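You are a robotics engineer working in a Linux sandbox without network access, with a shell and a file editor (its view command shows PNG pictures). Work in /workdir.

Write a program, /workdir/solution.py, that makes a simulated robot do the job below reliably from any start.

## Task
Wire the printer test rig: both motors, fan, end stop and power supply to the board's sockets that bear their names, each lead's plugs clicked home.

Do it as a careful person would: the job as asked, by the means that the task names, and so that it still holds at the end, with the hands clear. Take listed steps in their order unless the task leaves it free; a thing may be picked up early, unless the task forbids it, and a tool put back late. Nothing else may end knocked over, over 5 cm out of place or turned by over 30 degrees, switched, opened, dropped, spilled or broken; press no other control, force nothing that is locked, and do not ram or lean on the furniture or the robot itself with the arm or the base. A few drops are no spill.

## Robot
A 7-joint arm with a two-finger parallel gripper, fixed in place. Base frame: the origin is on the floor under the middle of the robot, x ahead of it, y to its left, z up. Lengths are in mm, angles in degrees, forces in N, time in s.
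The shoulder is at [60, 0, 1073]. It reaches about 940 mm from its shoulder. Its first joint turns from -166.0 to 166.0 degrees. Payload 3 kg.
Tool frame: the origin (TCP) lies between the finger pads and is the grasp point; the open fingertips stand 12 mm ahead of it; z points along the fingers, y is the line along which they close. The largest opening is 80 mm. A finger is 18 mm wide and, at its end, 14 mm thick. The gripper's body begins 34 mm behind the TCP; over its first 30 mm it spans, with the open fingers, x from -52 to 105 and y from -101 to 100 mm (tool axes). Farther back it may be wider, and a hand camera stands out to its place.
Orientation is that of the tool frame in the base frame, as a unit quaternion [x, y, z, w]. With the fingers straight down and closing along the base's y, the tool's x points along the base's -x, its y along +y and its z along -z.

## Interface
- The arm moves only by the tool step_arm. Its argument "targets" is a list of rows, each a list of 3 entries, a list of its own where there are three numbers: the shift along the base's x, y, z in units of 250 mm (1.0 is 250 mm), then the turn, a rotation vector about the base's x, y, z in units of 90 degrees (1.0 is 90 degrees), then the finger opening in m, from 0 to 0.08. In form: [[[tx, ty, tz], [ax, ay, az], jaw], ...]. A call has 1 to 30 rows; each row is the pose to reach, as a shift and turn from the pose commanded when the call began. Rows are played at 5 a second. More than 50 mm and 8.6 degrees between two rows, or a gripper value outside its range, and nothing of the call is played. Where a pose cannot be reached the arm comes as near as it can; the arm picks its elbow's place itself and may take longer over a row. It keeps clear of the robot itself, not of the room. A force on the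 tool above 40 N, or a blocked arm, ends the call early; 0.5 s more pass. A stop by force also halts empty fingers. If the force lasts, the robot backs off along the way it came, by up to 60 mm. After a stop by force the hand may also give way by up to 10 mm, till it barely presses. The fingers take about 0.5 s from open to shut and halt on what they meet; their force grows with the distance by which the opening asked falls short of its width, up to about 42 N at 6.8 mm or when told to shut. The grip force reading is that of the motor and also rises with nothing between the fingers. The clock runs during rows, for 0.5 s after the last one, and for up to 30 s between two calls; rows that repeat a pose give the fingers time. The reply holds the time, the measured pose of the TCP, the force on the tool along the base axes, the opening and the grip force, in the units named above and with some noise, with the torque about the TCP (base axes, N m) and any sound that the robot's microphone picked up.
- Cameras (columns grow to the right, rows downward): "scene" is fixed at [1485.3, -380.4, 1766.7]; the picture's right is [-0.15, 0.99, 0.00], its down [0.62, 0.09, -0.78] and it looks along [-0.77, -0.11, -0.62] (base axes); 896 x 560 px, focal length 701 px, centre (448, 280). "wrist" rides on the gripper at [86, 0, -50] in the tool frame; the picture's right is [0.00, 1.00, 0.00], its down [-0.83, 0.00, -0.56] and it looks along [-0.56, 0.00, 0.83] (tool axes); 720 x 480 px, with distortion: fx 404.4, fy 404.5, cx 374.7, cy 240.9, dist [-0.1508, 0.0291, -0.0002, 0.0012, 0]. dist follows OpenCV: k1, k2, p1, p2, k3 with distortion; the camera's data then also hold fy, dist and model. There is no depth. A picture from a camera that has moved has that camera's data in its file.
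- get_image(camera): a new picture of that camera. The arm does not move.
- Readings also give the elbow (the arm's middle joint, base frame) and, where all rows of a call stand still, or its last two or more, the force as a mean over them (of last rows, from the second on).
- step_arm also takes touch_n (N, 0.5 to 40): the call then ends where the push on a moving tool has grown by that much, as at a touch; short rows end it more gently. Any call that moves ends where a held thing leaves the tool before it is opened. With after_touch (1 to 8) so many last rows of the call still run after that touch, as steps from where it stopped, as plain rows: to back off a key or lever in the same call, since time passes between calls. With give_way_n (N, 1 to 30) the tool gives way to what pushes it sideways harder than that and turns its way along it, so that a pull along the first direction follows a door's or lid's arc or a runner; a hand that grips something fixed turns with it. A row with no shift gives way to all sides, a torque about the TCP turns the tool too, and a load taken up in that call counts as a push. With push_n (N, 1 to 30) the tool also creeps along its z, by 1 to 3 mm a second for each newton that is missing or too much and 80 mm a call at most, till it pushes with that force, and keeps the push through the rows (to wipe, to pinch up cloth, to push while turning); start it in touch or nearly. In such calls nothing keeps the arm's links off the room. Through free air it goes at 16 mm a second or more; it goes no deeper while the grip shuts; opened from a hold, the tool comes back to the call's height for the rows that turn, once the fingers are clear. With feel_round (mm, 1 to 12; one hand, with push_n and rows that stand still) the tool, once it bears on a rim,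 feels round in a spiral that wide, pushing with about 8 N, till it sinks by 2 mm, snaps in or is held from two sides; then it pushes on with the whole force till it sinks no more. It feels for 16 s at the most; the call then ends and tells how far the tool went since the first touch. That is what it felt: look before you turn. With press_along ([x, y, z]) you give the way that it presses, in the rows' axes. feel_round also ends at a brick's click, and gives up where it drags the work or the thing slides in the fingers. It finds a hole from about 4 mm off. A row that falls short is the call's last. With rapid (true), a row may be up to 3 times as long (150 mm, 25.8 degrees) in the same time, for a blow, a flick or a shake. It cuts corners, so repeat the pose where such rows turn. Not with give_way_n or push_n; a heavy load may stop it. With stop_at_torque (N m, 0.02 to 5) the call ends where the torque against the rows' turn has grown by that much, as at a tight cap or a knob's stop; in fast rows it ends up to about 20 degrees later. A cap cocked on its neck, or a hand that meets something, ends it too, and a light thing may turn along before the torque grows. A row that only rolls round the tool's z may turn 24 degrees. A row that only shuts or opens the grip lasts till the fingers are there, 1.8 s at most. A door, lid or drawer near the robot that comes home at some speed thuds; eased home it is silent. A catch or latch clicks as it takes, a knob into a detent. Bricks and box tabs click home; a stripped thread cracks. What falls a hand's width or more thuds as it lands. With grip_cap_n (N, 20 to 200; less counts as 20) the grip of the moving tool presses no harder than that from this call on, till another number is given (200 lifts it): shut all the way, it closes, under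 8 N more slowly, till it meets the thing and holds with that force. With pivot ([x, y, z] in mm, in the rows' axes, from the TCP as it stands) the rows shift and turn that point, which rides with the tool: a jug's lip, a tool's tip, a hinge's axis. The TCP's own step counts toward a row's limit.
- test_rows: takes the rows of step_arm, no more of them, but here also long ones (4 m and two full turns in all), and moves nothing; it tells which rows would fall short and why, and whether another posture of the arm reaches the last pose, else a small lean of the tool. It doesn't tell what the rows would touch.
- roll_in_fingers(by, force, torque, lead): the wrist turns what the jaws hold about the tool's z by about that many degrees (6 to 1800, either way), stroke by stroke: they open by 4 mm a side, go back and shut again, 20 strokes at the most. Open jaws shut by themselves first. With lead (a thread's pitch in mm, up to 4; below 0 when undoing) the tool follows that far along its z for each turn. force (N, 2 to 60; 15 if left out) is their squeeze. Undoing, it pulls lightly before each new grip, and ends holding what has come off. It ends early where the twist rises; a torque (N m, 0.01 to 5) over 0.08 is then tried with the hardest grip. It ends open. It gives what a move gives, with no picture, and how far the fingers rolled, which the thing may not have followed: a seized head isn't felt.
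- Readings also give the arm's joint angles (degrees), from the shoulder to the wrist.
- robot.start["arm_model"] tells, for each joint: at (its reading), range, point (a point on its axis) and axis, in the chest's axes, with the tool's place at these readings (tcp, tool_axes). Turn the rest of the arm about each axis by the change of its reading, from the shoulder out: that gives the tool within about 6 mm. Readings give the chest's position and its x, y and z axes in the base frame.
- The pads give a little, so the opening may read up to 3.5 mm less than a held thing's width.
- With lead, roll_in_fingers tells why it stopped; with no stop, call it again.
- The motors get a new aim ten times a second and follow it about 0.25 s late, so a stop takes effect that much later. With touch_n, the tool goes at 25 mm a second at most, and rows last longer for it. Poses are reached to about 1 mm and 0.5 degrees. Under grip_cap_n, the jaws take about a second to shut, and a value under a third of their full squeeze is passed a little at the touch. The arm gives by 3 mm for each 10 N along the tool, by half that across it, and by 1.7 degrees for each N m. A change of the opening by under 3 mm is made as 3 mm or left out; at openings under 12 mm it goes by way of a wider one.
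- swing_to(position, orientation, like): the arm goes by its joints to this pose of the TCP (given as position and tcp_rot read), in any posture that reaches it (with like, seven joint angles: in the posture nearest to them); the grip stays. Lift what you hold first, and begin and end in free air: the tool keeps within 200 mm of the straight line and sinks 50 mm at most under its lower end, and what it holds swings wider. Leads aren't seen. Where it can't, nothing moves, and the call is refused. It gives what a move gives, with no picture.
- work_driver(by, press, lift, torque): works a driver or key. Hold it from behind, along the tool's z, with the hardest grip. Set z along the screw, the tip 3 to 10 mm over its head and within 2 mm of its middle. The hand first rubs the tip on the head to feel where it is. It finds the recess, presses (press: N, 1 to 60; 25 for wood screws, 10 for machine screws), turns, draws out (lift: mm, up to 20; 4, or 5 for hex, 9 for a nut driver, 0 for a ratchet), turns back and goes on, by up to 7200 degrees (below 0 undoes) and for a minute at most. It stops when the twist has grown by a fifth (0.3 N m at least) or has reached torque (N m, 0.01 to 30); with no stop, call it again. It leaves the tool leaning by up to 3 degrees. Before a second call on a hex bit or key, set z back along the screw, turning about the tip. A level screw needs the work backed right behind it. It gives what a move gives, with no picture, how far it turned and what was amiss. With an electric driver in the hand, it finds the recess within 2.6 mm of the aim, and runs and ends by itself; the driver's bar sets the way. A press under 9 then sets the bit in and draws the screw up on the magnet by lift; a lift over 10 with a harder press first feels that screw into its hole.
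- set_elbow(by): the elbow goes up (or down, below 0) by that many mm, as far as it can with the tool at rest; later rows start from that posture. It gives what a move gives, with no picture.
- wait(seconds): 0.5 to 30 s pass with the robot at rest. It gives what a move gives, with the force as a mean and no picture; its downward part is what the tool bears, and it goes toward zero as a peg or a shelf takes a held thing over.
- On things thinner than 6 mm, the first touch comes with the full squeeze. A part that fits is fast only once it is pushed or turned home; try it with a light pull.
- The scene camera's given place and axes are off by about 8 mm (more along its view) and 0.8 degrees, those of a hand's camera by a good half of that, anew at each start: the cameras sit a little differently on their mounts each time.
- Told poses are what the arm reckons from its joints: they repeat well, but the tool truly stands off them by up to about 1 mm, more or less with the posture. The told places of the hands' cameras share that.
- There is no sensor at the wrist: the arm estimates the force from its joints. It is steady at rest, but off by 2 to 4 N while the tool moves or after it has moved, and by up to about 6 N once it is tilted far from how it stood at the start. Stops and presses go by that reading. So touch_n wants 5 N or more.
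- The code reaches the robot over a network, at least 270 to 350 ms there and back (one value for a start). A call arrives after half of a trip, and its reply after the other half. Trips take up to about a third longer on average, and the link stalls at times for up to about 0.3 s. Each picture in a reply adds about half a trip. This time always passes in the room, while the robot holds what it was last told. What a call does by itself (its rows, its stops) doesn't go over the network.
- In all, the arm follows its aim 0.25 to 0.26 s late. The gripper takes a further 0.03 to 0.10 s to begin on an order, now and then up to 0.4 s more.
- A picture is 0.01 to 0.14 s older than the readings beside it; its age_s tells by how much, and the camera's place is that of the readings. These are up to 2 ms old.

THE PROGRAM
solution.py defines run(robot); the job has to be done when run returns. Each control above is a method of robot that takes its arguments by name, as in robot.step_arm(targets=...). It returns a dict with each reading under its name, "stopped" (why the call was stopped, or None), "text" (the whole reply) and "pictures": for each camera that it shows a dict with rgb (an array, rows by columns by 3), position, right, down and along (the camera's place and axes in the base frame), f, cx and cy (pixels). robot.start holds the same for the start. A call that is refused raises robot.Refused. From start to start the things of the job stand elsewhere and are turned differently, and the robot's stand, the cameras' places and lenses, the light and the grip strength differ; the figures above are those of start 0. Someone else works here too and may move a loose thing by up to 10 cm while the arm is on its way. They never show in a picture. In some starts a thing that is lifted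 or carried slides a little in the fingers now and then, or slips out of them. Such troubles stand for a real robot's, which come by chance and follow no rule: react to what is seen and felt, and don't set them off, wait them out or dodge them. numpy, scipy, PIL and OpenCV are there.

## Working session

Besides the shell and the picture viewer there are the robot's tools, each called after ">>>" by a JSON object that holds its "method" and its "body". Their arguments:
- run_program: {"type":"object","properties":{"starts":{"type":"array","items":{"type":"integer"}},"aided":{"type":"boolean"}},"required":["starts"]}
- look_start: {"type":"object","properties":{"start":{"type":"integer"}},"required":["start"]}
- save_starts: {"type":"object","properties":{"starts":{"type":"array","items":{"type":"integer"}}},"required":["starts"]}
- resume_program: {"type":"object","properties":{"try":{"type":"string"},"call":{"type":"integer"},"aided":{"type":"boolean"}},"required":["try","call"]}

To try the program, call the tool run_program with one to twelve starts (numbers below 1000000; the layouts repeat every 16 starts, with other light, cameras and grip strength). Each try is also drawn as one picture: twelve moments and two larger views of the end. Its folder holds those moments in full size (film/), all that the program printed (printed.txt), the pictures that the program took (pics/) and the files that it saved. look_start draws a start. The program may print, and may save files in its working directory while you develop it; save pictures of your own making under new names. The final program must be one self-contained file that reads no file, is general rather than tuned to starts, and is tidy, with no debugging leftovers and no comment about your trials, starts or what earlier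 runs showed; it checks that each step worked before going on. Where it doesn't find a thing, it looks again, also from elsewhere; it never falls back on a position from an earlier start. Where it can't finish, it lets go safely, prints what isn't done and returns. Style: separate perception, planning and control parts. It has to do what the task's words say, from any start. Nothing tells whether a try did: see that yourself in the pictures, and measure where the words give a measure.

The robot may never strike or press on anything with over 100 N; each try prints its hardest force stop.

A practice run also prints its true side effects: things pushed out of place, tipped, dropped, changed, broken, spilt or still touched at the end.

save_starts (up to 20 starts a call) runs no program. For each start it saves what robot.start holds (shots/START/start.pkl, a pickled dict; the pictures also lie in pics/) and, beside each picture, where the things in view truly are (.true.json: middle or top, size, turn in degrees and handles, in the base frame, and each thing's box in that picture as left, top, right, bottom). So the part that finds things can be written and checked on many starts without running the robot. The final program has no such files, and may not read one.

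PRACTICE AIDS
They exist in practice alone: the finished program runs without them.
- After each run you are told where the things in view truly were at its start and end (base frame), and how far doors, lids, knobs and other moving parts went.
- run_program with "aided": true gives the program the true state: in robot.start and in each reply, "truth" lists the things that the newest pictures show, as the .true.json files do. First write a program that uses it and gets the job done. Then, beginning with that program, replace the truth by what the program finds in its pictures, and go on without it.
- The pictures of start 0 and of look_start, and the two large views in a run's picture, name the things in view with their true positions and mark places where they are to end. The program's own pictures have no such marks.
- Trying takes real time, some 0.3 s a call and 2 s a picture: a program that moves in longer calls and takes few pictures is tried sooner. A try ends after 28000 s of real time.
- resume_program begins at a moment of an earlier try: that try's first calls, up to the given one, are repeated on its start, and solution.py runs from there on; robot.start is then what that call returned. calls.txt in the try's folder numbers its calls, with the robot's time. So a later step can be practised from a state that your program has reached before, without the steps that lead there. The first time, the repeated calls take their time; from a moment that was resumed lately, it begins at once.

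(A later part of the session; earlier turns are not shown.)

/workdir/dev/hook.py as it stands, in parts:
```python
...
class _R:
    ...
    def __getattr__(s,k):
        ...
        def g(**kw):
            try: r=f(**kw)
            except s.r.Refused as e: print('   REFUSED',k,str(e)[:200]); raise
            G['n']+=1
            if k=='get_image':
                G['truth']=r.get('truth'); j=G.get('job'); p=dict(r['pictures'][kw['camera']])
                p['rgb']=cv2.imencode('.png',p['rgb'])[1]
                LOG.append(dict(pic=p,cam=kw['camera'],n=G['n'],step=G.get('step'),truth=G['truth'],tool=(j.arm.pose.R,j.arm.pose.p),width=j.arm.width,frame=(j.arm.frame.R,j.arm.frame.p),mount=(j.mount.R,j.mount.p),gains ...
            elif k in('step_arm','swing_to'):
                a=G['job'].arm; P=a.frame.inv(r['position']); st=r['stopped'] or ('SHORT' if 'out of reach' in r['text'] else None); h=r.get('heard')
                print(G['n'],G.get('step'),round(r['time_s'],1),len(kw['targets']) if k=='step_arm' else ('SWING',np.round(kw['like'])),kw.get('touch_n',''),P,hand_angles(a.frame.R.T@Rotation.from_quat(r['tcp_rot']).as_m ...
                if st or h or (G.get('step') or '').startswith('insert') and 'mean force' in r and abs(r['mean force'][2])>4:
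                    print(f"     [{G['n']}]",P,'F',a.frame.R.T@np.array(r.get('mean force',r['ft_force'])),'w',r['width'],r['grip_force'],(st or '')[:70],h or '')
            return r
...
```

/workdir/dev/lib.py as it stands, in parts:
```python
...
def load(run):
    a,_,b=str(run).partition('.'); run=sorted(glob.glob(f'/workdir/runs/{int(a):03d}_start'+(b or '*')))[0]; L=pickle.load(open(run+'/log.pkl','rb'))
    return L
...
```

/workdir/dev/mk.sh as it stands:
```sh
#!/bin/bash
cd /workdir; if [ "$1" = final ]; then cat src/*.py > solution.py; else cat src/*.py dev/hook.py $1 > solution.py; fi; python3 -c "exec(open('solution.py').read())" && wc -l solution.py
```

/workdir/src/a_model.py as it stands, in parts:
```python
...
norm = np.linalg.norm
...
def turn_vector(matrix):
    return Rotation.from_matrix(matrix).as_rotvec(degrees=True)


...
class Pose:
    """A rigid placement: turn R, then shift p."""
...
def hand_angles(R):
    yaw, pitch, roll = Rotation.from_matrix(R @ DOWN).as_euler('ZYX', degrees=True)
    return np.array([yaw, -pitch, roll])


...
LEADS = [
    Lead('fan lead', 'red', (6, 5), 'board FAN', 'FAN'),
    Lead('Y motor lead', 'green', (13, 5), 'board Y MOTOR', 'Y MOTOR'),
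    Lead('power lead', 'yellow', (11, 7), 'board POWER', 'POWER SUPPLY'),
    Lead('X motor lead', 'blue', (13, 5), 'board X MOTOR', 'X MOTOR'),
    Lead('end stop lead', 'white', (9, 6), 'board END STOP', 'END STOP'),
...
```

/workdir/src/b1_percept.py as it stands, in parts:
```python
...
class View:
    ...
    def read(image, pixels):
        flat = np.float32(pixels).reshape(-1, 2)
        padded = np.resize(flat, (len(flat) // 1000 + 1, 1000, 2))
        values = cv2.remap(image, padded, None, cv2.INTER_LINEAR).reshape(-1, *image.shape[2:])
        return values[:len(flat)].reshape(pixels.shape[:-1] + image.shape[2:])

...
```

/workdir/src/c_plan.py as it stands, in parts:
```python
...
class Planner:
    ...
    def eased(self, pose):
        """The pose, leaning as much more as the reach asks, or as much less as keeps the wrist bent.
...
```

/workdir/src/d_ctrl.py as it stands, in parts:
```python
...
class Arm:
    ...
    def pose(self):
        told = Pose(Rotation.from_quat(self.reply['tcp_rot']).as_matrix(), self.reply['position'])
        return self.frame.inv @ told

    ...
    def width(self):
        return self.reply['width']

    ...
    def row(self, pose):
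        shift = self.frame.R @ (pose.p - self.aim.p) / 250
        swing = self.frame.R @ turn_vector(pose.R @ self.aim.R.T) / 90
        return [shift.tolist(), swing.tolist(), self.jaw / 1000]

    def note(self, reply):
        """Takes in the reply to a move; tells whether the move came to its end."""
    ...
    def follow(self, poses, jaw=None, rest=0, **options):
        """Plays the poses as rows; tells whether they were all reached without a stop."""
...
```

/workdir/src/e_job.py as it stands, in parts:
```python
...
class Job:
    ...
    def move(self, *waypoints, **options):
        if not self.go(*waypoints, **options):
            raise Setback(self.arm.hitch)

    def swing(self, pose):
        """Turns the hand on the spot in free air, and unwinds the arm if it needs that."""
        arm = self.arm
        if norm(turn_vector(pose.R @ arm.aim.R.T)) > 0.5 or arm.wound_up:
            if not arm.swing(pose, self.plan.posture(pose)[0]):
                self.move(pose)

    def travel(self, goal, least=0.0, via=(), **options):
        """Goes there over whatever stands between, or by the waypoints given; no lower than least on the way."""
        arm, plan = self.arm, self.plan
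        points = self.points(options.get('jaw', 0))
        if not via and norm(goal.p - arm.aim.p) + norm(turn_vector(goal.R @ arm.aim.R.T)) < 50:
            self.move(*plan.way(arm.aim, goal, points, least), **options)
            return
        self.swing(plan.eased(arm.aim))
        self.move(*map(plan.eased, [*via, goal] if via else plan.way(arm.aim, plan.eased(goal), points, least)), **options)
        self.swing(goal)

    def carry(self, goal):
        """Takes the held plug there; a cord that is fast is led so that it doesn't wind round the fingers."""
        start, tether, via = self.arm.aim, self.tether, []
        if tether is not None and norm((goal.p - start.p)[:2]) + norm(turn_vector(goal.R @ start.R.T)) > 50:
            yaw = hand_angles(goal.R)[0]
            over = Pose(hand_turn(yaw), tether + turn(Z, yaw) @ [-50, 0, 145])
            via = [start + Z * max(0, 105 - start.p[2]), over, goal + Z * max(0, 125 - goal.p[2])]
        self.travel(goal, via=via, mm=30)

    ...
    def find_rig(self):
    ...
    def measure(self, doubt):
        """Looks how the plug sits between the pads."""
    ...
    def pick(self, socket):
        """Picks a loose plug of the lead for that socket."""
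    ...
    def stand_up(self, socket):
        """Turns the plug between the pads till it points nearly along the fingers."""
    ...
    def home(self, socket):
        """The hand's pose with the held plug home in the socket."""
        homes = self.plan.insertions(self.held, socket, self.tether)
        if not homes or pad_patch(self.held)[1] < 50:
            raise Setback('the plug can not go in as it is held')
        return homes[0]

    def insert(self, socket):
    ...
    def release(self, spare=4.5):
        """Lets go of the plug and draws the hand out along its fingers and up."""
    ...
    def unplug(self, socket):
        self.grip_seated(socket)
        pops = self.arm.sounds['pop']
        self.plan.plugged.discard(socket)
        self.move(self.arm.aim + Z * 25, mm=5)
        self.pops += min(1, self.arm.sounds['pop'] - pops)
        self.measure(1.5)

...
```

View /workdir/v/a.png

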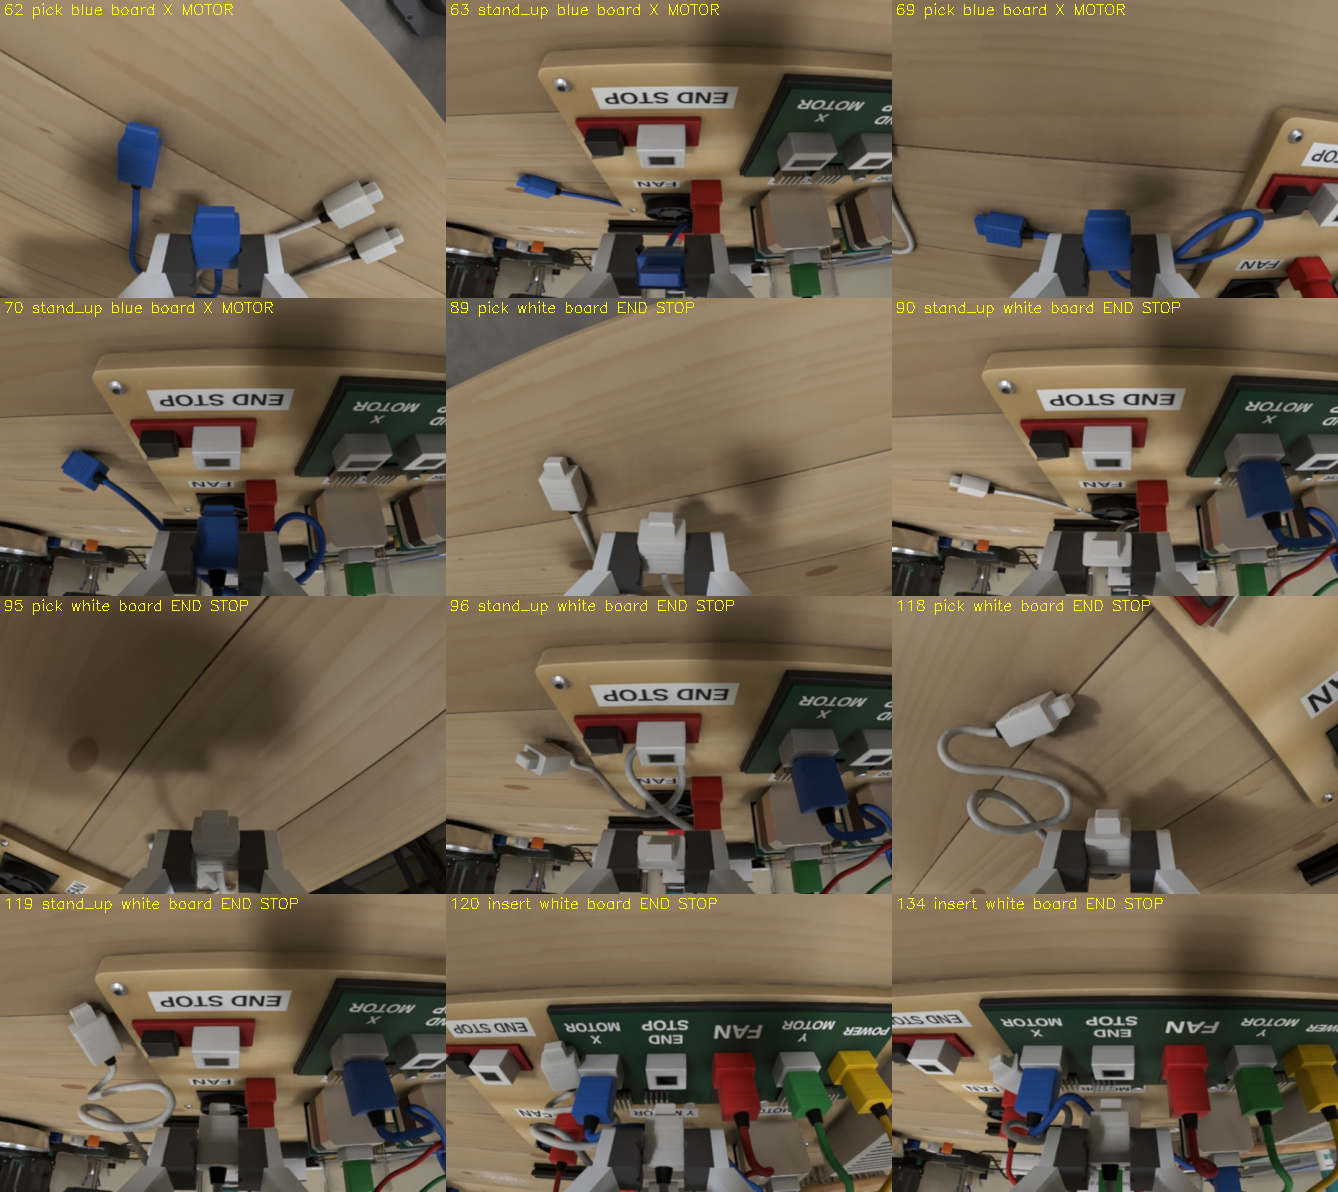

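```bash
cd /workdir && awk '/insert/{p=1} /pick|put_down/{p=0} p' runs/017_start7/printed.txt | cut -c1-130 | head -95; python3 - <<'E'
import pickle
s=pickle.load(open('/workdir/shots/4/start.pkl','rb'))
print({k:v for k,v in s['arm_model'].items() if k in('range','at')})
E
```

```text
[29|52] insert red board FAN
   #11 held [-4.7  1.2 11.7] 26 sc 0.70 w 15.6 exp [-4.6 11.6] 26 true [-3.6  0.5 10.1] (28, 0)
   mouth [0.3 0.4 0. ]
     [38] [-9.  -0.8 49. ] F [-1.8 -0.9  6. ] w 15.6 18.7  
     [39] [-9.2 -0.8 47.1] F [-4.1 -0.1 11.7] w 15.6 19.1  
     [40] [-9.3 -0.9 45.9] F [-5.5 -0.1 17.2] w 15.6 18.6  
     [41] [-8.8 -0.9 42.9] F [-2.9  0.5 15.5] w 15.6 18.9  snap
[66|131] insert red FAN
   #18 held [-2.8  1.3 13.6] 15 sc 0.65 w 15.3 exp [-2.5 13.8] 14 true [-2.8  0.3 12.6] (11, 0)
   mouth [0.7 0.6 0. ]
     [72] [  57.6 -104.9   52.5] F [-2.  -0.3  7.8] w 15.3 18.1  
     [73] [  58.7 -105.    50.6] F [ 1.3  0.2 12.1] w 15.3 18.5  
     [74] [  59.  -104.9   49.3] F [ 2.1 -0.7 14.5] w 15.3 18.1  
     [75] [  59.4 -104.7   45.8] F [ 2.  -0.8 14.1] w 15.3 19.0  snap
[98|190] insert green board Y MOTOR
   #25 held [-3.5  1.3 10.4] 26 sc 0.79 w 15.6 exp [-3.  10.3] 27 true [-2.3  0.5  8.8] (28, 0)
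   mouth [0.8 0.4 0. ]
     [107] [-7.4 32.4 48.7] F [ 2.1 -2.5  5.2] w 15.6 18.7  
     [108] [-7.5 32.2 46.4] F [-2.1 -2.3 12.4] w 15.6 19.5  
     [109] [-7.2 32.2 42.5] F [ 2.1 -2.5 11.2] w 15.6 19.1  snap
[134|264] insert green Y MOTOR
   #32 held [-3.   1.5 13.3] 16 sc 0.75 w 15.3 exp [-3.  12.5] 19 true [-2.8  0.1 12. ] (18, 0)
   mouth [0.7 0.6 0. ]
     [139] [ 76.6 -38.7  87.9] F [-1.2 -2.2  6.7] w 15.3 17.8  
     [140] [ 76.6 -38.9  85.8] F [ 0.9 -2.1 12.3] w 15.3 17.9  
     [141] [ 77.3 -38.9  84.8] F [ 0.8 -2.3 16.1] w 15.3 17.9  
     [142] [ 78.3 -38.8  80.9] F [ 2.2 -1.2 12.4] w 15.3 18.2  snap
[177|333] insert yellow board POWER
   #45 held [-5.4  1.2 11.6] 28 sc 0.69 w 15.6 exp [-4.2 11.5] 26 true [-3.3  0.2  9.9] (27, 0)
   mouth [0.3 0.4 0. ]
     [186] [-9.9 65.3 48.6] F [-1.1 -1.6  6.8] w 15.6 18.6  
     [187] [-9.9 65.4 46.9] F [-2.9 -1.6 12.1] w 15.6 18.7  
     [188] [-9.7 65.3 43. ] F [-2.  -1.9 10.9] w 15.6 19.0  snap
[205|386] insert yellow POWER SUPPLY
   #51 held [3.3 1.6 7.7] 31 sc 0.67 w 16.2 exp [4.  7.5] 30 true [ 3.8 -0.3  6.1] (32, 0)
   mouth [0.5 0.6 0. ]
     [211] [ 18.2 131.9  74.1] F [-1.3 -1.3  7.1] w 16.2 17.0  
     [212] [ 18.4 132.1  73.7] F [-2.1 -1.6 15.2] w 16.2 16.1  
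     [213] [ 18.6 132.3  70.5] F [ 0.4 -2.5 12.8] w 15.6 15.1  
     [214] [ 18.7 132.2  66.8] F [-0.3 -3.1 12.8] w 15.6 15.3  snap
[251|470] insert blue board X MOTOR
   #64 held [-1.2  1.2  2.9] -46 sc 0.86 w 15.6 exp [-0.  6.] -13 true [-0.9 -0.1  2.6] (134, 0)
   mouth [0.5 0.3 0. ]
X motor lead: the plug can not go in as it is held
[286|538] insert blue board X MOTOR
   #71 held [-1.7  1.4 11.9] 12 sc 0.73 w 15.3 exp [-0.5 11.7] 8 true [-2.3  0.3 11.8] (17, 0)
   mouth [0.7 0.5 0. ]
     [295] [ -3.7 -66.9  51.6] F [-5.6  1.4 12.8] w 15.3 17.5  
     [296] [ -3.4 -67.1  49.6] F [-3.1  1.4 14.8] w 15.3 17.7  
     [297] [ -3.6 -66.9  45.6] F [-2.9  0.7 13.9] w 15.3 17.9  snap
[320|606] insert blue X MOTOR
   #78 held [-1.   1.4 11.8] 8 sc 0.72 w 15.6 exp [-0.4 11. ] 5 true [-1.   0.  10.4] (14, 0)
   mouth [0.2 0.5 0. ]
     [325] [80.9 40.9 86.8] F [ 1.1 -0.5  4.1] w 15.6 18.2  
     [326] [80.9 41.2 85.9] F [-2.8 -0.  12. ] w 15.6 17.7  
     [327] [81.  41.2 83.7] F [-3.6  0.7 13.4] w 15.6 18.4  
     [328] [80.7 41.2 80.2] F [-4.4  1.  13.6] w 15.6 18.3  snap
[365|691] insert white board END STOP
end stop lead: the plug can not go in as it is held
[395|758] insert white board END STOP
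end stop lead: the plug can not go in as it is held
[471|909] insert white board END STOP
   #120 held [-6.1  1.3 14. ] 11 sc 0.74 w 15.3 exp [-4.5 13.8] 10 true [-5.6  0.4 12.8] (4, 0)
   mouth [0.4 0.4 0. ]
     [479] [ -7.6 -33.7  55.2] F [-2.1  2.   7.9] w 15.3 18.0  
     [480] [ -7.4 -33.6  53.7] F [-3.4  1.7 14.2] w 15.3 17.9  
     [481] [ -7.6 -33.4  52.9] F [-4.8  2.2 19. ] w 15.3 18.6  
     [482] [ -7.6 -33.4  52.5] F [-5.5  2.4 21.3] w 15.3 17.6  
     [483] [ -7.4 -33.5  52.3] F [-6.3  2.6 25.2] w 15.3 17.5  
     [484] [ -6.8 -33.6  51.5] F [-6.   2.9 24.9] w 15.3 17.5  
     [487] [ -6.  -33.6  54.7] F [-3.4  0.6  8. ] w 15.3 17.8  
     [488] [ -5.6 -33.4  53.1] F [-5.3  0.6 13.8] w 15.3 17.9  
     [489] [ -5.7 -33.6  52.4] F [-3.8  1.4 18.4] w 15.3 17.6  
     [490] [ -5.2 -33.9  51.8] F [-3.8  1.4 21.5] w 15.3 17.6  
     [491] [ -4.8 -33.9  51.6] F [-4.5  1.6 23.8] w 15.3 18.2  
     [492] [ -4.5 -33.8  51.5] F [-5.6  1.9 25.9] w 15.3 17.9  
     [495] [ -9.6 -34.3  54.3] F [-1.  -1.5  7.1] w 15.3 17.8  
     [496] [ -9.7 -34.4  53.9] F [-2.1 -0.7 13.6] w 15.3 17.5  
     [497] [ -9.2 -34.3  53.6] F [-3.2 -0.2 20.7] w 15.3 18.2  
     [498] [ -8.9 -34.3  53.4] F [-2.   0.3 22.6] w 15.3 17.6  
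     [499] [ -8.3 -33.9  53.3] F [-1.2 -1.5 23.8] w 15.3 18.1  
     [500] [ -7.4 -34.1  52.6] F [-1.1 -1.6 25.6] w 15.3 18.4  
     [503] [ -3.6 -33.9  54.2] F [-0.5 -0.3  7.3] w 15.3 18.0  
     [504] [ -2.9 -34.1  52.5] F [-3.1  0.8 12.4] w 15.3 18.0  
     [505] [ -2.9 -33.9  51.2] F [-4.4  1.  16.8] w 15.3 18.0  
     [506] [ -2.7 -33.8  50.8] F [-2.9  1.  20.4] w 15.3 17.9  
     [507] [ -2.3 -33.7  50.9] F [-3.5  1.1 22.4] w 15.3 18.7  
     [508] [ -2.  -33.8  50.6] F [-3.5  1.1 23.8] w 15.3 17.3  
     [511] [-12.4 -34.3  52.9] F [-0.8 -1.5  4.4] w 15.3 18.2  
     [512] [-13.5 -35.1  49. ] F [-3.2 -1.1  8.7] w 15.3 18.1  
     [513] [-13.9 -34.3  46.9] F [-7.5 -0.8 14.9] w 15.3 17.7  
     [514] [-13.3 -34.6  46.8] F [-7.8 -0.1 18.9] w 15.3 18.3  
     [515] [-12.9 -34.6  46.6] F [-7.2  0.5 22.4] w 15.3 18.2  
     [516] [-12.5 -34.6  46.4] F [-7.3 -1.5 24.2] w 15.3 18.6  
end stop lead: the plug did not click home
{'at': [-2.18, -23.15, -2.61, 121.92, -1.05, 81.22, -4.54], 'range': [[-164.0, 164.0], [-99.0, 99.0], [-164.0, 164.0], [6.0, 174.0], [-164.0, 164.0], [-33.0, 179.0], [-209.0, 119.0]]}
```

```bash
cd /workdir && ls runs; for d in runs/01[0-7]*; do [ -f $d/calls.log ] && python3 - $d <<'E'
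import sys,re
out=[]
for l in open(sys.argv[1]+'/calls.log'):
    m=re.search(r'F \[[^\]]*\] ([\d.]+) ([\d.]+)',l)
    if m and 'insert' in l and 8<float(m[1])<17: out.append(round(float(m[2])))
from collections import Counter
print(sys.argv[1],sorted(Counter(out).items()))
E
done; grep -rn "grip_cap" dev/*.py runs/*/solution.py 2>/dev/null | cut -c1-160 | head; ls runs/017_start7; sed -n 30,34p runs/017_start7/calls.txt | cut -c1-300
```

```text
002_start4
003_start4
004_start7
005_start4
006_start4
007_start4
008_start4
009_start4
010_start4
011_start4
012_start4
013_start1
013_start4
014_start7
015_start7
016_start10
017_start4
017_start7
runs/014_start7 []
runs/015_start7 []
runs/016_start10 []
runs/017_start4 [(30, 8), (31, 90), (32, 3)]
runs/017_start7 [(15, 3), (16, 2), (17, 10), (18, 111), (19, 86), (20, 8)]
dev/x1.py:44:        a.follow([],jaw=0,rest=2,grip_cap_n=20); s.say('shut')
dev/x1.py:54:        s.go(ps[-1],ps[-1]+Z*15,grip_cap_n=200)
runs/006_start4/solution.py:68:    a.move([481,-259,1100],ori(0,0),grip_cap_n=20)
runs/006_start4/solution.py:82:    a.move(a.p+[3,0,15],tag='up',mm=10,hold=2,grip_cap_n=200); show(a,'yellow','wrist')
runs/007_start4/solution.py:68:    a.move([481,-259,1100],ori(0,0),grip_cap_n=20)
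runs/007_start4/solution.py:82:    a.move(a.p+[3,0,15],tag='up',mm=10,hold=2,grip_cap_n=200); show(a,'yellow','wrist')
runs/009_start4/solution.py:503:        a.follow([],jaw=0,rest=2,grip_cap_n=20); s.say('shut')
runs/009_start4/solution.py:513:        s.go(ps[-1],ps[-1]+Z*15,grip_cap_n=200)
runs/010_start4/solution.py:505:        a.follow([],jaw=0,rest=2,grip_cap_n=20); s.say('shut')
runs/010_start4/solution.py:515:        s.go(ps[-1],ps[-1]+Z*15,grip_cap_n=200)
calls.log
calls.txt
film
film.png
log.pkl
pics
printed.txt
solution.py
30 54.5 s step_arm
31 56.0 s swing_to
32 59.7 s step_arm
33 64.0 s step_arm
34 65.8 s swing_to
```

```bash
cd /workdir && for r in 003_start4 004_start7 006_start4 007_start4 009_start4 010_start4 011_start4 012_start4 013_start1 013_start4; do echo == $r; python3 - runs/$r/printed.txt <<'E'
import sys,re
t=open(sys.argv[1]).read()
v=re.findall(r'(?:\bw |width[ :=]+)(1[0-7]\.\d)[ ,]+(?:f |g |grip[ _a-z:=]*)?(\d+\.\d)',t)
print(' '.join(f'{a}/{b}' for a,b in v[:45]))
E
done
```

```text
== 003_start4

== 004_start7
16.2/0.1 16.2/0.0 16.2/0.0 16.2/0.0
== 006_start4
15.4/19.9 15.4/19.7 15.4/19.8 15.4/19.3 15.4/20.3 15.4/20.1 15.4/19.9 15.4/19.6 15.4/19.7 15.4/19.5 15.4/20.2 15.4/19.5 15.4/19.5
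== 007_start4
15.4/20.1 15.4/19.8 15.4/19.8 15.4/19.5 15.4/20.1 15.4/19.6 15.4/20.1 15.4/19.6 15.4/17.9 15.4/18.1 15.4/17.8 15.4/17.5 15.4/31.4
== 009_start4

== 010_start4
15.4/18.0
== 011_start4
15.4/19.6 15.4/19.7 15.4/19.5 15.4/19.3 14.7/31.2
== 012_start4
15.4/30.7 15.4/31.0 15.4/18.6 15.4/18.4
== 013_start1
15.5/19.8 15.2/40.7 15.2/41.3 15.2/40.9 15.2/40.8 15.2/40.6 15.2/41.1 15.2/40.8 15.2/41.4 14.0/0.1 14.0/0.0 14.0/0.0 14.0/0.0 13.8/0.0 13.5/0.1 13.8/0.0 13.8/0.0 14.0/0.1 14.0/0.0 14.0/0.1 14.0/0.1 14.0/0.1 14.0/0.0 14.0/0.1 14.0/0.1 14.0/0.1 13.8/0.1 14.0/0.0 14.0/0.1 14.0/0.1 14.0/0.0 14.0/0.1 14.0/0.1 13.8/0.1 13.8/0.0 13.8/0.0 13.8/0.0 13.8/0.0 14.0/0.1 14.0/0.1 14.0/0.1 14.0/0.1 14.0/0.1 13.8/0.1 13.8/0.0
== 013_start4
15.4/20.1 15.4/30.7 15.4/31.0 15.4/30.4 15.4/31.1 15.4/31.0 15.4/30.9 15.4/30.9 15.4/31.2 15.4/18.3 15.4/18.7 15.4/19.0 15.4/19.8 15.4/19.8 15.4/19.9 15.4/20.1 15.4/20.1 15.4/20.1 14.3/0.8 15.4/18.9 15.4/18.8 15.4/18.4 15.4/19.2 15.4/18.2 15.4/31.1 15.4/31.4 15.4/31.3 15.4/18.5 15.4/19.0 15.4/18.3 15.4/18.9 15.4/19.4 15.4/19.8 15.4/19.1 15.4/18.9 15.4/19.4 15.4/19.5 15.4/19.5 15.4/19.2 15.4/18.6 15.4/19.2 15.4/19.2 15.4/19.3 15.4/20.1 15.4/19.9
```

```bash
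cd /workdir && for d in runs/01[3-7]*; do [ -f $d/calls.log ] && python3 - $d <<'E'
import sys,re
out=[]
for l in open(sys.argv[1]+'/calls.log'):
    m=re.search(r'F \[[^\]]*\] ([\d.]+) ([\d.]+)',l)
    if m: out.append((round(float(m[1])),round(float(m[2]))))
from collections import Counter
print(sys.argv[1],sorted(Counter(o for o in out if o[1]>2).items()))
E
done; awk '$1>=28 && $1<=33' runs/017_start7/calls.log | cut -c1-200; sed -n '/def follow/,/return True/p' runs/013_start4/solution.py | head -20; grep -n "jaw=0" runs/013_start4/solution.py runs/015_start7/solution.py
```

```text
runs/014_start7 [((15, 18), 1), ((15, 19), 13), ((15, 20), 1), ((16, 19), 27), ((16, 20), 2)]
runs/015_start7 [((15, 18), 41), ((15, 19), 2), ((16, 18), 8), ((16, 19), 5)]
runs/016_start10 [((15, 18), 15), ((15, 19), 66), ((15, 20), 3), ((16, 20), 1)]
runs/017_start4 [((0, 24), 1), ((0, 25), 1), ((10, 17), 14), ((10, 18), 17), ((10, 19), 2), ((10, 30), 4), ((10, 31), 52), ((10, 32), 1), ((11, 17), 6), ((11, 18), 1), ((15, 18), 16), ((15, 19), 12), ((15, 20), 9), ((15, 21), 1), ((15, 30), 4), ((15, 31), 52), ((15, 32), 3), ((16, 18), 1)]
runs/017_start7 [((15, 17), 5), ((15, 18), 132), ((15, 19), 89), ((15, 20), 4), ((16, 15), 3), ((16, 16), 2), ((16, 17), 14), ((16, 18), 37), ((16, 19), 61), ((16, 20), 11)]
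28 stand_up red board FAN 51.7 3  [ 22.9 132.4  90.4] [-0.6 26.   0.2] F [-0.7 -1.6  0.2] 15.6 18.8 [ 16.   7. -10. 137. -11.  11.  18.] | 
30 insert red board FAN 54.5 1  [ 23.  132.2  90.2] [-0.6 26.   0.2] F [-0.6 -1.6  0.3] 15.6 18.5 [ 16.   7. -10. 137. -11.  11.  18.] | 
31 insert red board FAN 56.0 ('SWING', array([  9.,   7.,   0., 134.,   0.,  17.,   9.]))  [ 23.8 133.   90. ] [ 0.2 21.9 -0.8] F [ 0.  -0.8  1.2] 15.6 18.7 [ 16.   7.  -8. 134.  -9.  18.  16.] | 
32 insert red board FAN 59.7 14  [ 54.2 112.3 305. ] [ 0.1 25.9  0. ] F [-1.8 -1.5 -0.3] 15.6 19.0 [ 15.  -5.  -9. 116.  -5.  43.   9.] | 
33 insert red board FAN 64.0 17  [-10.   -1.4  63.9] [-0.6 18.4  1.1] F [-0.1 -1.2  2.5] 15.6 19.0 [ 10.   5. -16. 140.  13.  17. -16.] | 
    def follow(self, poses, jaw=None, rest=0, **options):
        """Plays the poses as rows; tells whether they were all reached without a stop."""
        if jaw is not None:
            self.jaw = float(jaw)
        poses = list(poses) or [self.aim]
        poses += poses[-1:] * rest
        while poses:
            n = 1
            while n < min(30, len(poses)) and norm(turn_vector(poses[n].R @ self.aim.R.T)) < 165:
                n += 1
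            self.reply = self.robot.step_arm(targets=[self.row(pose) for pose in poses[:n]], **options)
            self.sounds.update(re.findall('snap|pop', str(self.reply.get('heard', ''))))
            if self.reply['stopped'] or 'push_n' in options:
                self.aim = self.pose
                return not self.reply['stopped']
            self.aim, poses = poses[n - 1], poses[n:]
        return True
runs/013_start4/solution.py:1236:        arm.follow([], jaw=0)
runs/013_start4/solution.py:1284:        self.arm.follow([], jaw=0)
runs/015_start7/solution.py:1294:        arm.follow([], jaw=0)
runs/015_start7/solution.py:1345:        self.arm.follow([], jaw=0)
```

```bash
cd /workdir && python3 - <<'E'
p='src/e_job.py'; s=open(p).read()
a=s.index("    def swing(self, pose):"); b=s.index("    def carry(self, goal):")
s=s[:a]+'''    def travel(self, goal, least=0.0, via=(), **options):
        """Goes there over whatever stands between, or by the waypoints given; no lower than least on the way."""
        start, plan = self.arm.aim, self.plan
        points = self.points(options.get('jaw', 0))
        if not via and norm(goal.p - start.p) + norm(turn_vector(goal.R @ start.R.T)) < 50:
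            self.move(*plan.way(start, goal, points, least), **options)
        else:
            way = [*via, goal] if via else plan.way(plan.eased(start), plan.eased(goal), points, least)
            self.move(*map(plan.eased, [start, *way]), goal, **options)

'''+s[b:]
open(p,'w').write(s)
p='dev/hook.py'; s=open(p).read()
s=s.replace("elif k in('step_arm','swing_to'):","elif k in('step_arm','swing_to','set_elbow'):").replace("('SWING',np.round(kw['like']))","(k,np.round(kw.get('like',0)))")
open(p,'w').write(s)
E
cat > dev/x4.py <<'E'

def _run(robot):
    job=Job(robot); a=job.arm
    def say(t): print('>>',t,a.pose.p,hand_angles(a.pose.R),'F',a.force,a.width,a.reply['grip_force'],np.round(a.reply['joint angles']),dict(a.sounds),round(a.reply['time_s']))
    job.find_rig()
    a.follow([],jaw=0,rest=3); say('nothing')
    job.lead=LEADS[0]; s='board FAN'
    job.pick(s); job.stand_up(s); say('stood')
    a.follow([],jaw=0); say('jaw0'); a.follow([],rest=4); say('later')
    a.follow([],jaw=0,grip_cap_n=30,rest=4); say('cap30'); a.follow([],jaw=0,grip_cap_n=200,rest=4); say('cap200')
    job.insert(s); say('in')
    a.note(robot.set_elbow(by=200)); say('elbow')
    for dx in (2.5,-2.5,0):
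        job.unplug(s)
        job.move(job.home(s)+Z*20); job.measure(1.0); home=job.home(s); print('home',home.p)
        job.move(home+X*dx+Z*8.5,mm=5)
        a.note(robot.step_arm(targets=[a.row(a.aim)]*3,push_n=19,feel_round=4,press_along=[0,0,-1])); a.aim=a.pose
        say('felt'); print(a.reply['text'][-420:].replace('\n',' | '))
        if job.arm.pose.p[2]>home.p[2]+1.5:
            job.move(Pose(home.R,[*a.aim.p[:2],home.p[2]+15]),mm=5); job.insert(s)
        else:
            job.plan.plugged.add(s); job.release()
E
dev/mk.sh dev/x4.py
```

```text
1547 solution.py
```

>>> {"method": "run_program", "body": {"starts": [7,4], "aided": true}}

```text
start 7: the program ran to its end; ended at 196 s after 100 calls; force stops 0; side effects: none; picture: runs/018_start7/film.png
truly, at the start (base frame, mm): green motor lead middle [778.0, 259.0, 883.0]; green plug middle [723.0, 311.0, 885.0], turned -116.0 degrees; green plug middle [702.0, 268.0, 885.0], turned -116.0 degrees; red fan lead middle [654.0, 221.0, 883.0]; red plug middle [583.0, 251.0, 885.0], turned -95.0 degrees; red plug middle [580.0, 203.0, 885.0], turned -95.0 degrees; yellow power lead middle [749.0, -300.0, 883.0]; yellow plug middle [673.0, -292.0, 885.0], turned -78.0 degrees; yellow plug middle [683.0, -339.0, 885.0], turned -78.0 degrees; white switch lead middle [660.0, -448.0, 883.0]; white plug middle [597.0, -405.0, 885.0], turned -108.0 degrees; white plug middle [584.0, -450.0, 885.0], turned -105.0 degrees; blue motor lead middle [686.0, -512.0, 883.0]; blue plug middle [612.0, -509.0, 885.0], turned -74.0 degrees; blue plug middle [619.0, -547.0, 885.0], turned -78.0 degrees; wire brush middle [840.0, 190.0, 900.0], turned -87.0 degrees
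truly, at the end (base frame, mm): green motor lead middle [778.0, 259.0, 883.0]; green plug middle [723.0, 311.0, 885.0], turned -116.0 degrees; green plug middle [702.0, 268.0, 885.0], turned -116.0 degrees; red fan lead middle [683.0, -23.0, 945.0]; red plug middle [693.0, 73.0, 927.0], turned -166.0 degrees; red plug middle [613.0, -55.0, 915.0], turned -91.0 degrees; yellow power lead middle [749.0, -300.0, 883.0]; yellow plug middle [673.0, -292.0, 885.0], turned -78.0 degrees; yellow plug middle [683.0, -339.0, 885.0], turned -78.0 degrees; white switch lead middle [660.0, -448.0, 883.0]; white plug middle [597.0, -405.0, 885.0], turned -108.0 degrees; white plug middle [584.0, -450.0, 885.0], turned -105.0 degrees; blue motor lead middle [686.0, -512.0, 883.0]; blue plug middle [612.0, -509.0, 885.0], turned -74.0 degrees; blue plug middle [619.0, -547.0, 885.0], turned -78.0 degrees; glass wash jar middle [840.0, -30.0, 925.0], turned -90.0 degrees
truly, parts that move: frame corner screw turns from 0 (shut) to 1440 (open) degrees: 0 at the start, 0 to 0 on the way, 0 at the end
o sides; the commanded pose is now the measured one
[58|115] insert red board FAN
   #14 held [-0.9  1.3  7.2] 26 sc 0.74 w 15.6 exp [-1.6  9.4] 25 true [-0.4  0.1  5.7] (29, 0)
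   mouth [0.7 0.3 0. ]
     [65] [-2.9 -1.  47. ] F [ 0.4 -1.4  7.4] w 15.6 18.5  
     [66] [-2.9 -1.1 45.5] F [-1.2 -1.7 12.4] w 15.6 18.8  
     [67] [-3.  -0.8 41.4] F [-2.1 -1.6 11.8] w 15.6 18.6  snap
[71|142] unplug red board FAN
   took w 15.6 f 19.1 off [ 0.1 -0.5 -0.3]
     [76] [-3.9  0.1 66.1] F [ 0.4 -2.2 -0.7] w 15.6 18.3  pop
   #15 held [-2.5  0.9  8.4] 26 sc 0.76 w 15.6 exp [-1.   7.7] 25 true [-1.8  0.3  7.1] (26, 0)
   #16 held [-2.7  1.2  8.3] 26 sc 0.79 w 15.6 exp [-2.5  8.4] 26 true [-1.8  0.6  7.2] (26, 0)
home [-6.  -1.2 41.5]
     [81] [-4.8 -0.6 41.1] F [-0.1 -2.2  9.2] w 15.6 18.9 stopped in row 3: it sank and bears again, or is held from two sides;  snap
>> felt [-4.8 -0.6 41.1] [-0.2 26.6  0.1] F [-0.1 -2.2  9.2] 15.6 18.9 [-11.  10.   8. 143.  18.   1. -21.] {'snap': 3, 'pop': 2} 163
es: [-10.9, 9.5, 7.7, 143.1, 18.2, 1.0, -21.4] | elbow: [192.3, -14.1, 1371.0] | joints allow a turn about the tool's z of: [180.0, -260.0] | the tool went since the first touch: [3.3, 0.8, -7.4] | chest position: [0.1, 0.0, 1073.2] | chest axes: [[1.0, 0.0, 0.0001], [0.0, 1.0, 0.0], [-0.0001, 0.0, 1.0]] | heard: snap | stopped in row 3: it sank and bears again, or is held from two sides; the commanded pose is now the measured one
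[85|168] unplug red board FAN
   took w 15.6 f 18.7 off [ 0.3 -0.7  0.2]
     [90] [-4.2  0.1 67. ] F [-0.7 -1.5 -0.9] w 15.6 18.9  pop
   #17 held [-1.6  0.9  8.7] 26 sc 0.71 w 15.6 exp [-0.6  8. ] 25 true [-0.7  0.3  7.6] (25, 0)
   #18 held [-1.7  1.2  8.7] 26 sc 0.77 w 15.6 exp [-1.6  8.7] 26 true [-1.  -0.1  7. ] (27, 0)
home [-5.3 -1.1 42.3]
     [95] [-4.3 -0.7 42. ] F [-0.7 -2.4  9.2] w 15.6 18.9 stopped in row 3: it sank and bears again, or is held from two sides;  snap
>> felt [-4.3 -0.7 42. ] [-0.4 26.6 -0.1] F [-0.7 -2.4  9.2] 15.6 18.9 [-12.   9.   8. 143.  14.   1. -18.] {'snap': 4, 'pop': 3} 190
s: [-12.1, 9.3, 8.2, 143.3, 14.0, 0.9, -17.6] | elbow: [191.2, -16.0, 1372.0] | joints allow a turn about the tool's z of: [180.0, -260.0] | the tool went since the first touch: [0.1, -0.1, -5.8] | chest position: [0.1, 0.0, 1073.2] | chest axes: [[1.0, 0.0, 0.0001], [0.0, 1.0, 0.0], [-0.0001, 0.0, 1.0]] | heard: snap | stopped in row 3: it sank and bears again, or is held from two sides; the commanded pose is now the measured one
cpu 19

start 4: the program ran to its end; ended at 140 s after 72 calls; force stops 0; side effects: rig red lead b is still touched; picture: runs/018_start4/film.png
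truly, at the start (base frame, mm): green motor lead middle [614.0, 295.0, 883.0]; green plug middle [559.0, 349.0, 885.0], turned -117.0 degrees; green plug middle [538.0, 307.0, 885.0], turned -117.0 degrees; red fan lead middle [613.0, 216.0, 883.0]; red plug middle [547.0, 255.0, 885.0], turned -103.0 degrees; red plug middle [536.0, 208.0, 885.0], turned -103.0 degrees; yellow power lead middle [556.0, -276.0, 883.0]; yellow plug middle [481.0, -259.0, 885.0], turned -85.0 degrees; yellow plug middle [485.0, -306.0, 885.0], turned -85.0 degrees; white switch lead middle [629.0, -308.0, 883.0]; white plug middle [553.0, -319.0, 885.0], turned -64.0 degrees; white plug middle [573.0, -362.0, 885.0], turned -64.0 degrees; blue motor lead middle [630.0, -462.0, 883.0]; blue plug middle [570.0, -415.0, 885.0], turned -110.0 degrees; blue plug middle [553.0, -460.0, 885.0], turned -110.0 degrees; glass wash jar middle [740.0, 20.0, 925.0], turned -90.0 degrees
truly, at the end (base frame, mm): green motor lead middle [614.0, 295.0, 883.0]; green plug middle [559.0, 349.0, 885.0], turned -117.0 degrees; green plug middle [538.0, 307.0, 885.0], turned -117.0 degrees; red fan lead middle [501.0, 60.0, 917.0]; red plug middle [591.0, 101.0, 929.0], turned -79.0 degrees; red plug middle [527.0, 13.0, 905.0], turned -41.0 degrees; yellow power lead middle [556.0, -276.0, 883.0]; yellow plug middle [481.0, -259.0, 885.0], turned -85.0 degrees; yellow plug middle [485.0, -306.0, 885.0], turned -85.0 degrees; white switch lead middle [629.0, -308.0, 883.0]; white plug middle [553.0, -319.0, 885.0], turned -64.0 degrees; white plug middle [573.0, -362.0, 885.0], turned -64.0 degrees; blue motor lead middle [630.0, -462.0, 883.0]; blue plug middle [570.0, -415.0, 885.0], turned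 -110.0 degrees; blue plug middle [553.0, -460.0, 885.0], turned -110.0 degrees; glass wash jar middle [740.0, 20.0, 925.0], turned -90.0 degrees
truly, parts that move: frame corner screw turns from 0 (shut) to 1440 (open) degrees: 0 at the start, 0 to 0 on the way, 0 at the end
{} 57
[33|57] insert red board FAN
   #11 held [-7.   1.  10.1] 16 sc 0.64 w 15.4 exp [-5.6  9.4] 14 true [-5.4 -0.3  8.5] (21, 0)
   mouth [0.5 0.2 0. ]
     [40] [-9.9 -0.6 49. ] F [-0.9  0.5  9.5] w 15.4 31.2  
     [41] [-9.8 -0.5 48.9] F [-3.1 -0.7 20.3] w 15.4 31.4  
     [42] [-9.3 -0.4 48.7] F [-2.1  0.5 25.5] w 15.4 31.5  
     [43] [-8.8 -0.4 48.2] F [-1.1 -0.2 25.8] w 15.4 31.2  
     [44] [-8.7 -0.3 48.1] F [-0.9 -0.8 27.8] w 15.4 30.9  
     [47] [-7.6 -0.4 48.2] F [-2.1  0.5  5.9] w 15.4 30.9  
     [48] [-7.5 -0.4 48.1] F [-4.5 -0.8 19.5] w 15.4 31.0  
     [49] [-6.9 -0.8 44.5] F [ 0.3  2.4 15. ] w 15.4 31.3  
     [50] [-6.9 -0.7 41.4] F [-1.8  2.3 13.8] w 15.4 31.4  snap
>> in [-14.7  -0.6 155.4] [-0.1 16.2  0.2] F [-0.1  1.8 -1.2] 20.2 0.0 [-115.   50.  117.  149.  -59.   56.   40.] {'snap': 1} 94
     [55] [-13.7  -0.8 155.3] F [-0.7  1.1 -0.1] w 20.2 0.0 SHORT 
>> elbow [-13.7  -0.8 155.3] [-0.2 16.2  0.3] F [-0.7  1.1 -0.1] 20.2 0.0 [-152.   26.  150.  153.  -21.   36.   15.] {'snap': 1} 96
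[55|96] unplug red board FAN
   took w 15.4 f 18.4 off [-0.2 -0.8  0.3]
     [60] [-4.4 -0.6 67.1] F [-0.4  0.8 -1.1] w 15.4 19.4  pop
   #12 held [-2.2  1.2  8.6] 27 sc 0.84 w 15.4 exp [-1.   8.3] 25 true [-1.5 -0.5  7.5] (30, 1)
   #13 held [-2.5  1.   8.7] 31 sc 0.71 w 15.4 exp [-2.2  8.6] 27 true [-2.  -0.5  7.2] (30, 1)
home [-6.6 -0.9 41.5]
     [65] [-10.9   0.5  42.6] F [-0.5  1.1  7.9] w 15.4 19.0 SHORT 
>> felt [-10.9   0.5  42.6] [ 0.1 31.6 -1.5] F [-0.5  1.1  7.9] 15.4 19.0 [-164.   -1.  152.  144. -128.   -6.  118.] {'snap': 1, 'pop': 1} 128
 -127.8, -6.5, 118.1] | elbow: [146.9, -15.0, 1388.1] | out of reach, approached as far as the arm can: row 3 (row 3: joint 1, 7 at its end (1 is at the shoulder); short by 0.0 mm and 0.0 degrees) | joints allow a turn about the tool's z of: [10.0, -360.0] | the tool went since the first touch: [-6.2, 1.4, -5.6] | chest position: [-0.7, -0.2, 1072.9] | chest axes: [[1.0, 0.0, 0.0005], [0.0, 1.0, 0.0003], [-0.0005, -0.0003, 1.0]]
[69|134] unplug red board FAN
     [71] [-5.2  5.3 43.8] F [1.  0.7 0.7] w 22.5 0.0 stopped in row 7: the force on the tool changed by as much as was aske 
   took w 22.5 f 0.0 off [-0.9  5.3  1.8]
Traceback (most recent call last):
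  File "solution.py", line 1506, in _t2
    try: _t(j,*a)
         ~~^^^^^^
  File "solution.py", line 1255, in take
    raise Setback('something is in the way of the fingers')
<run_path>.Setback: something is in the way of the fingers
cpu 10
```

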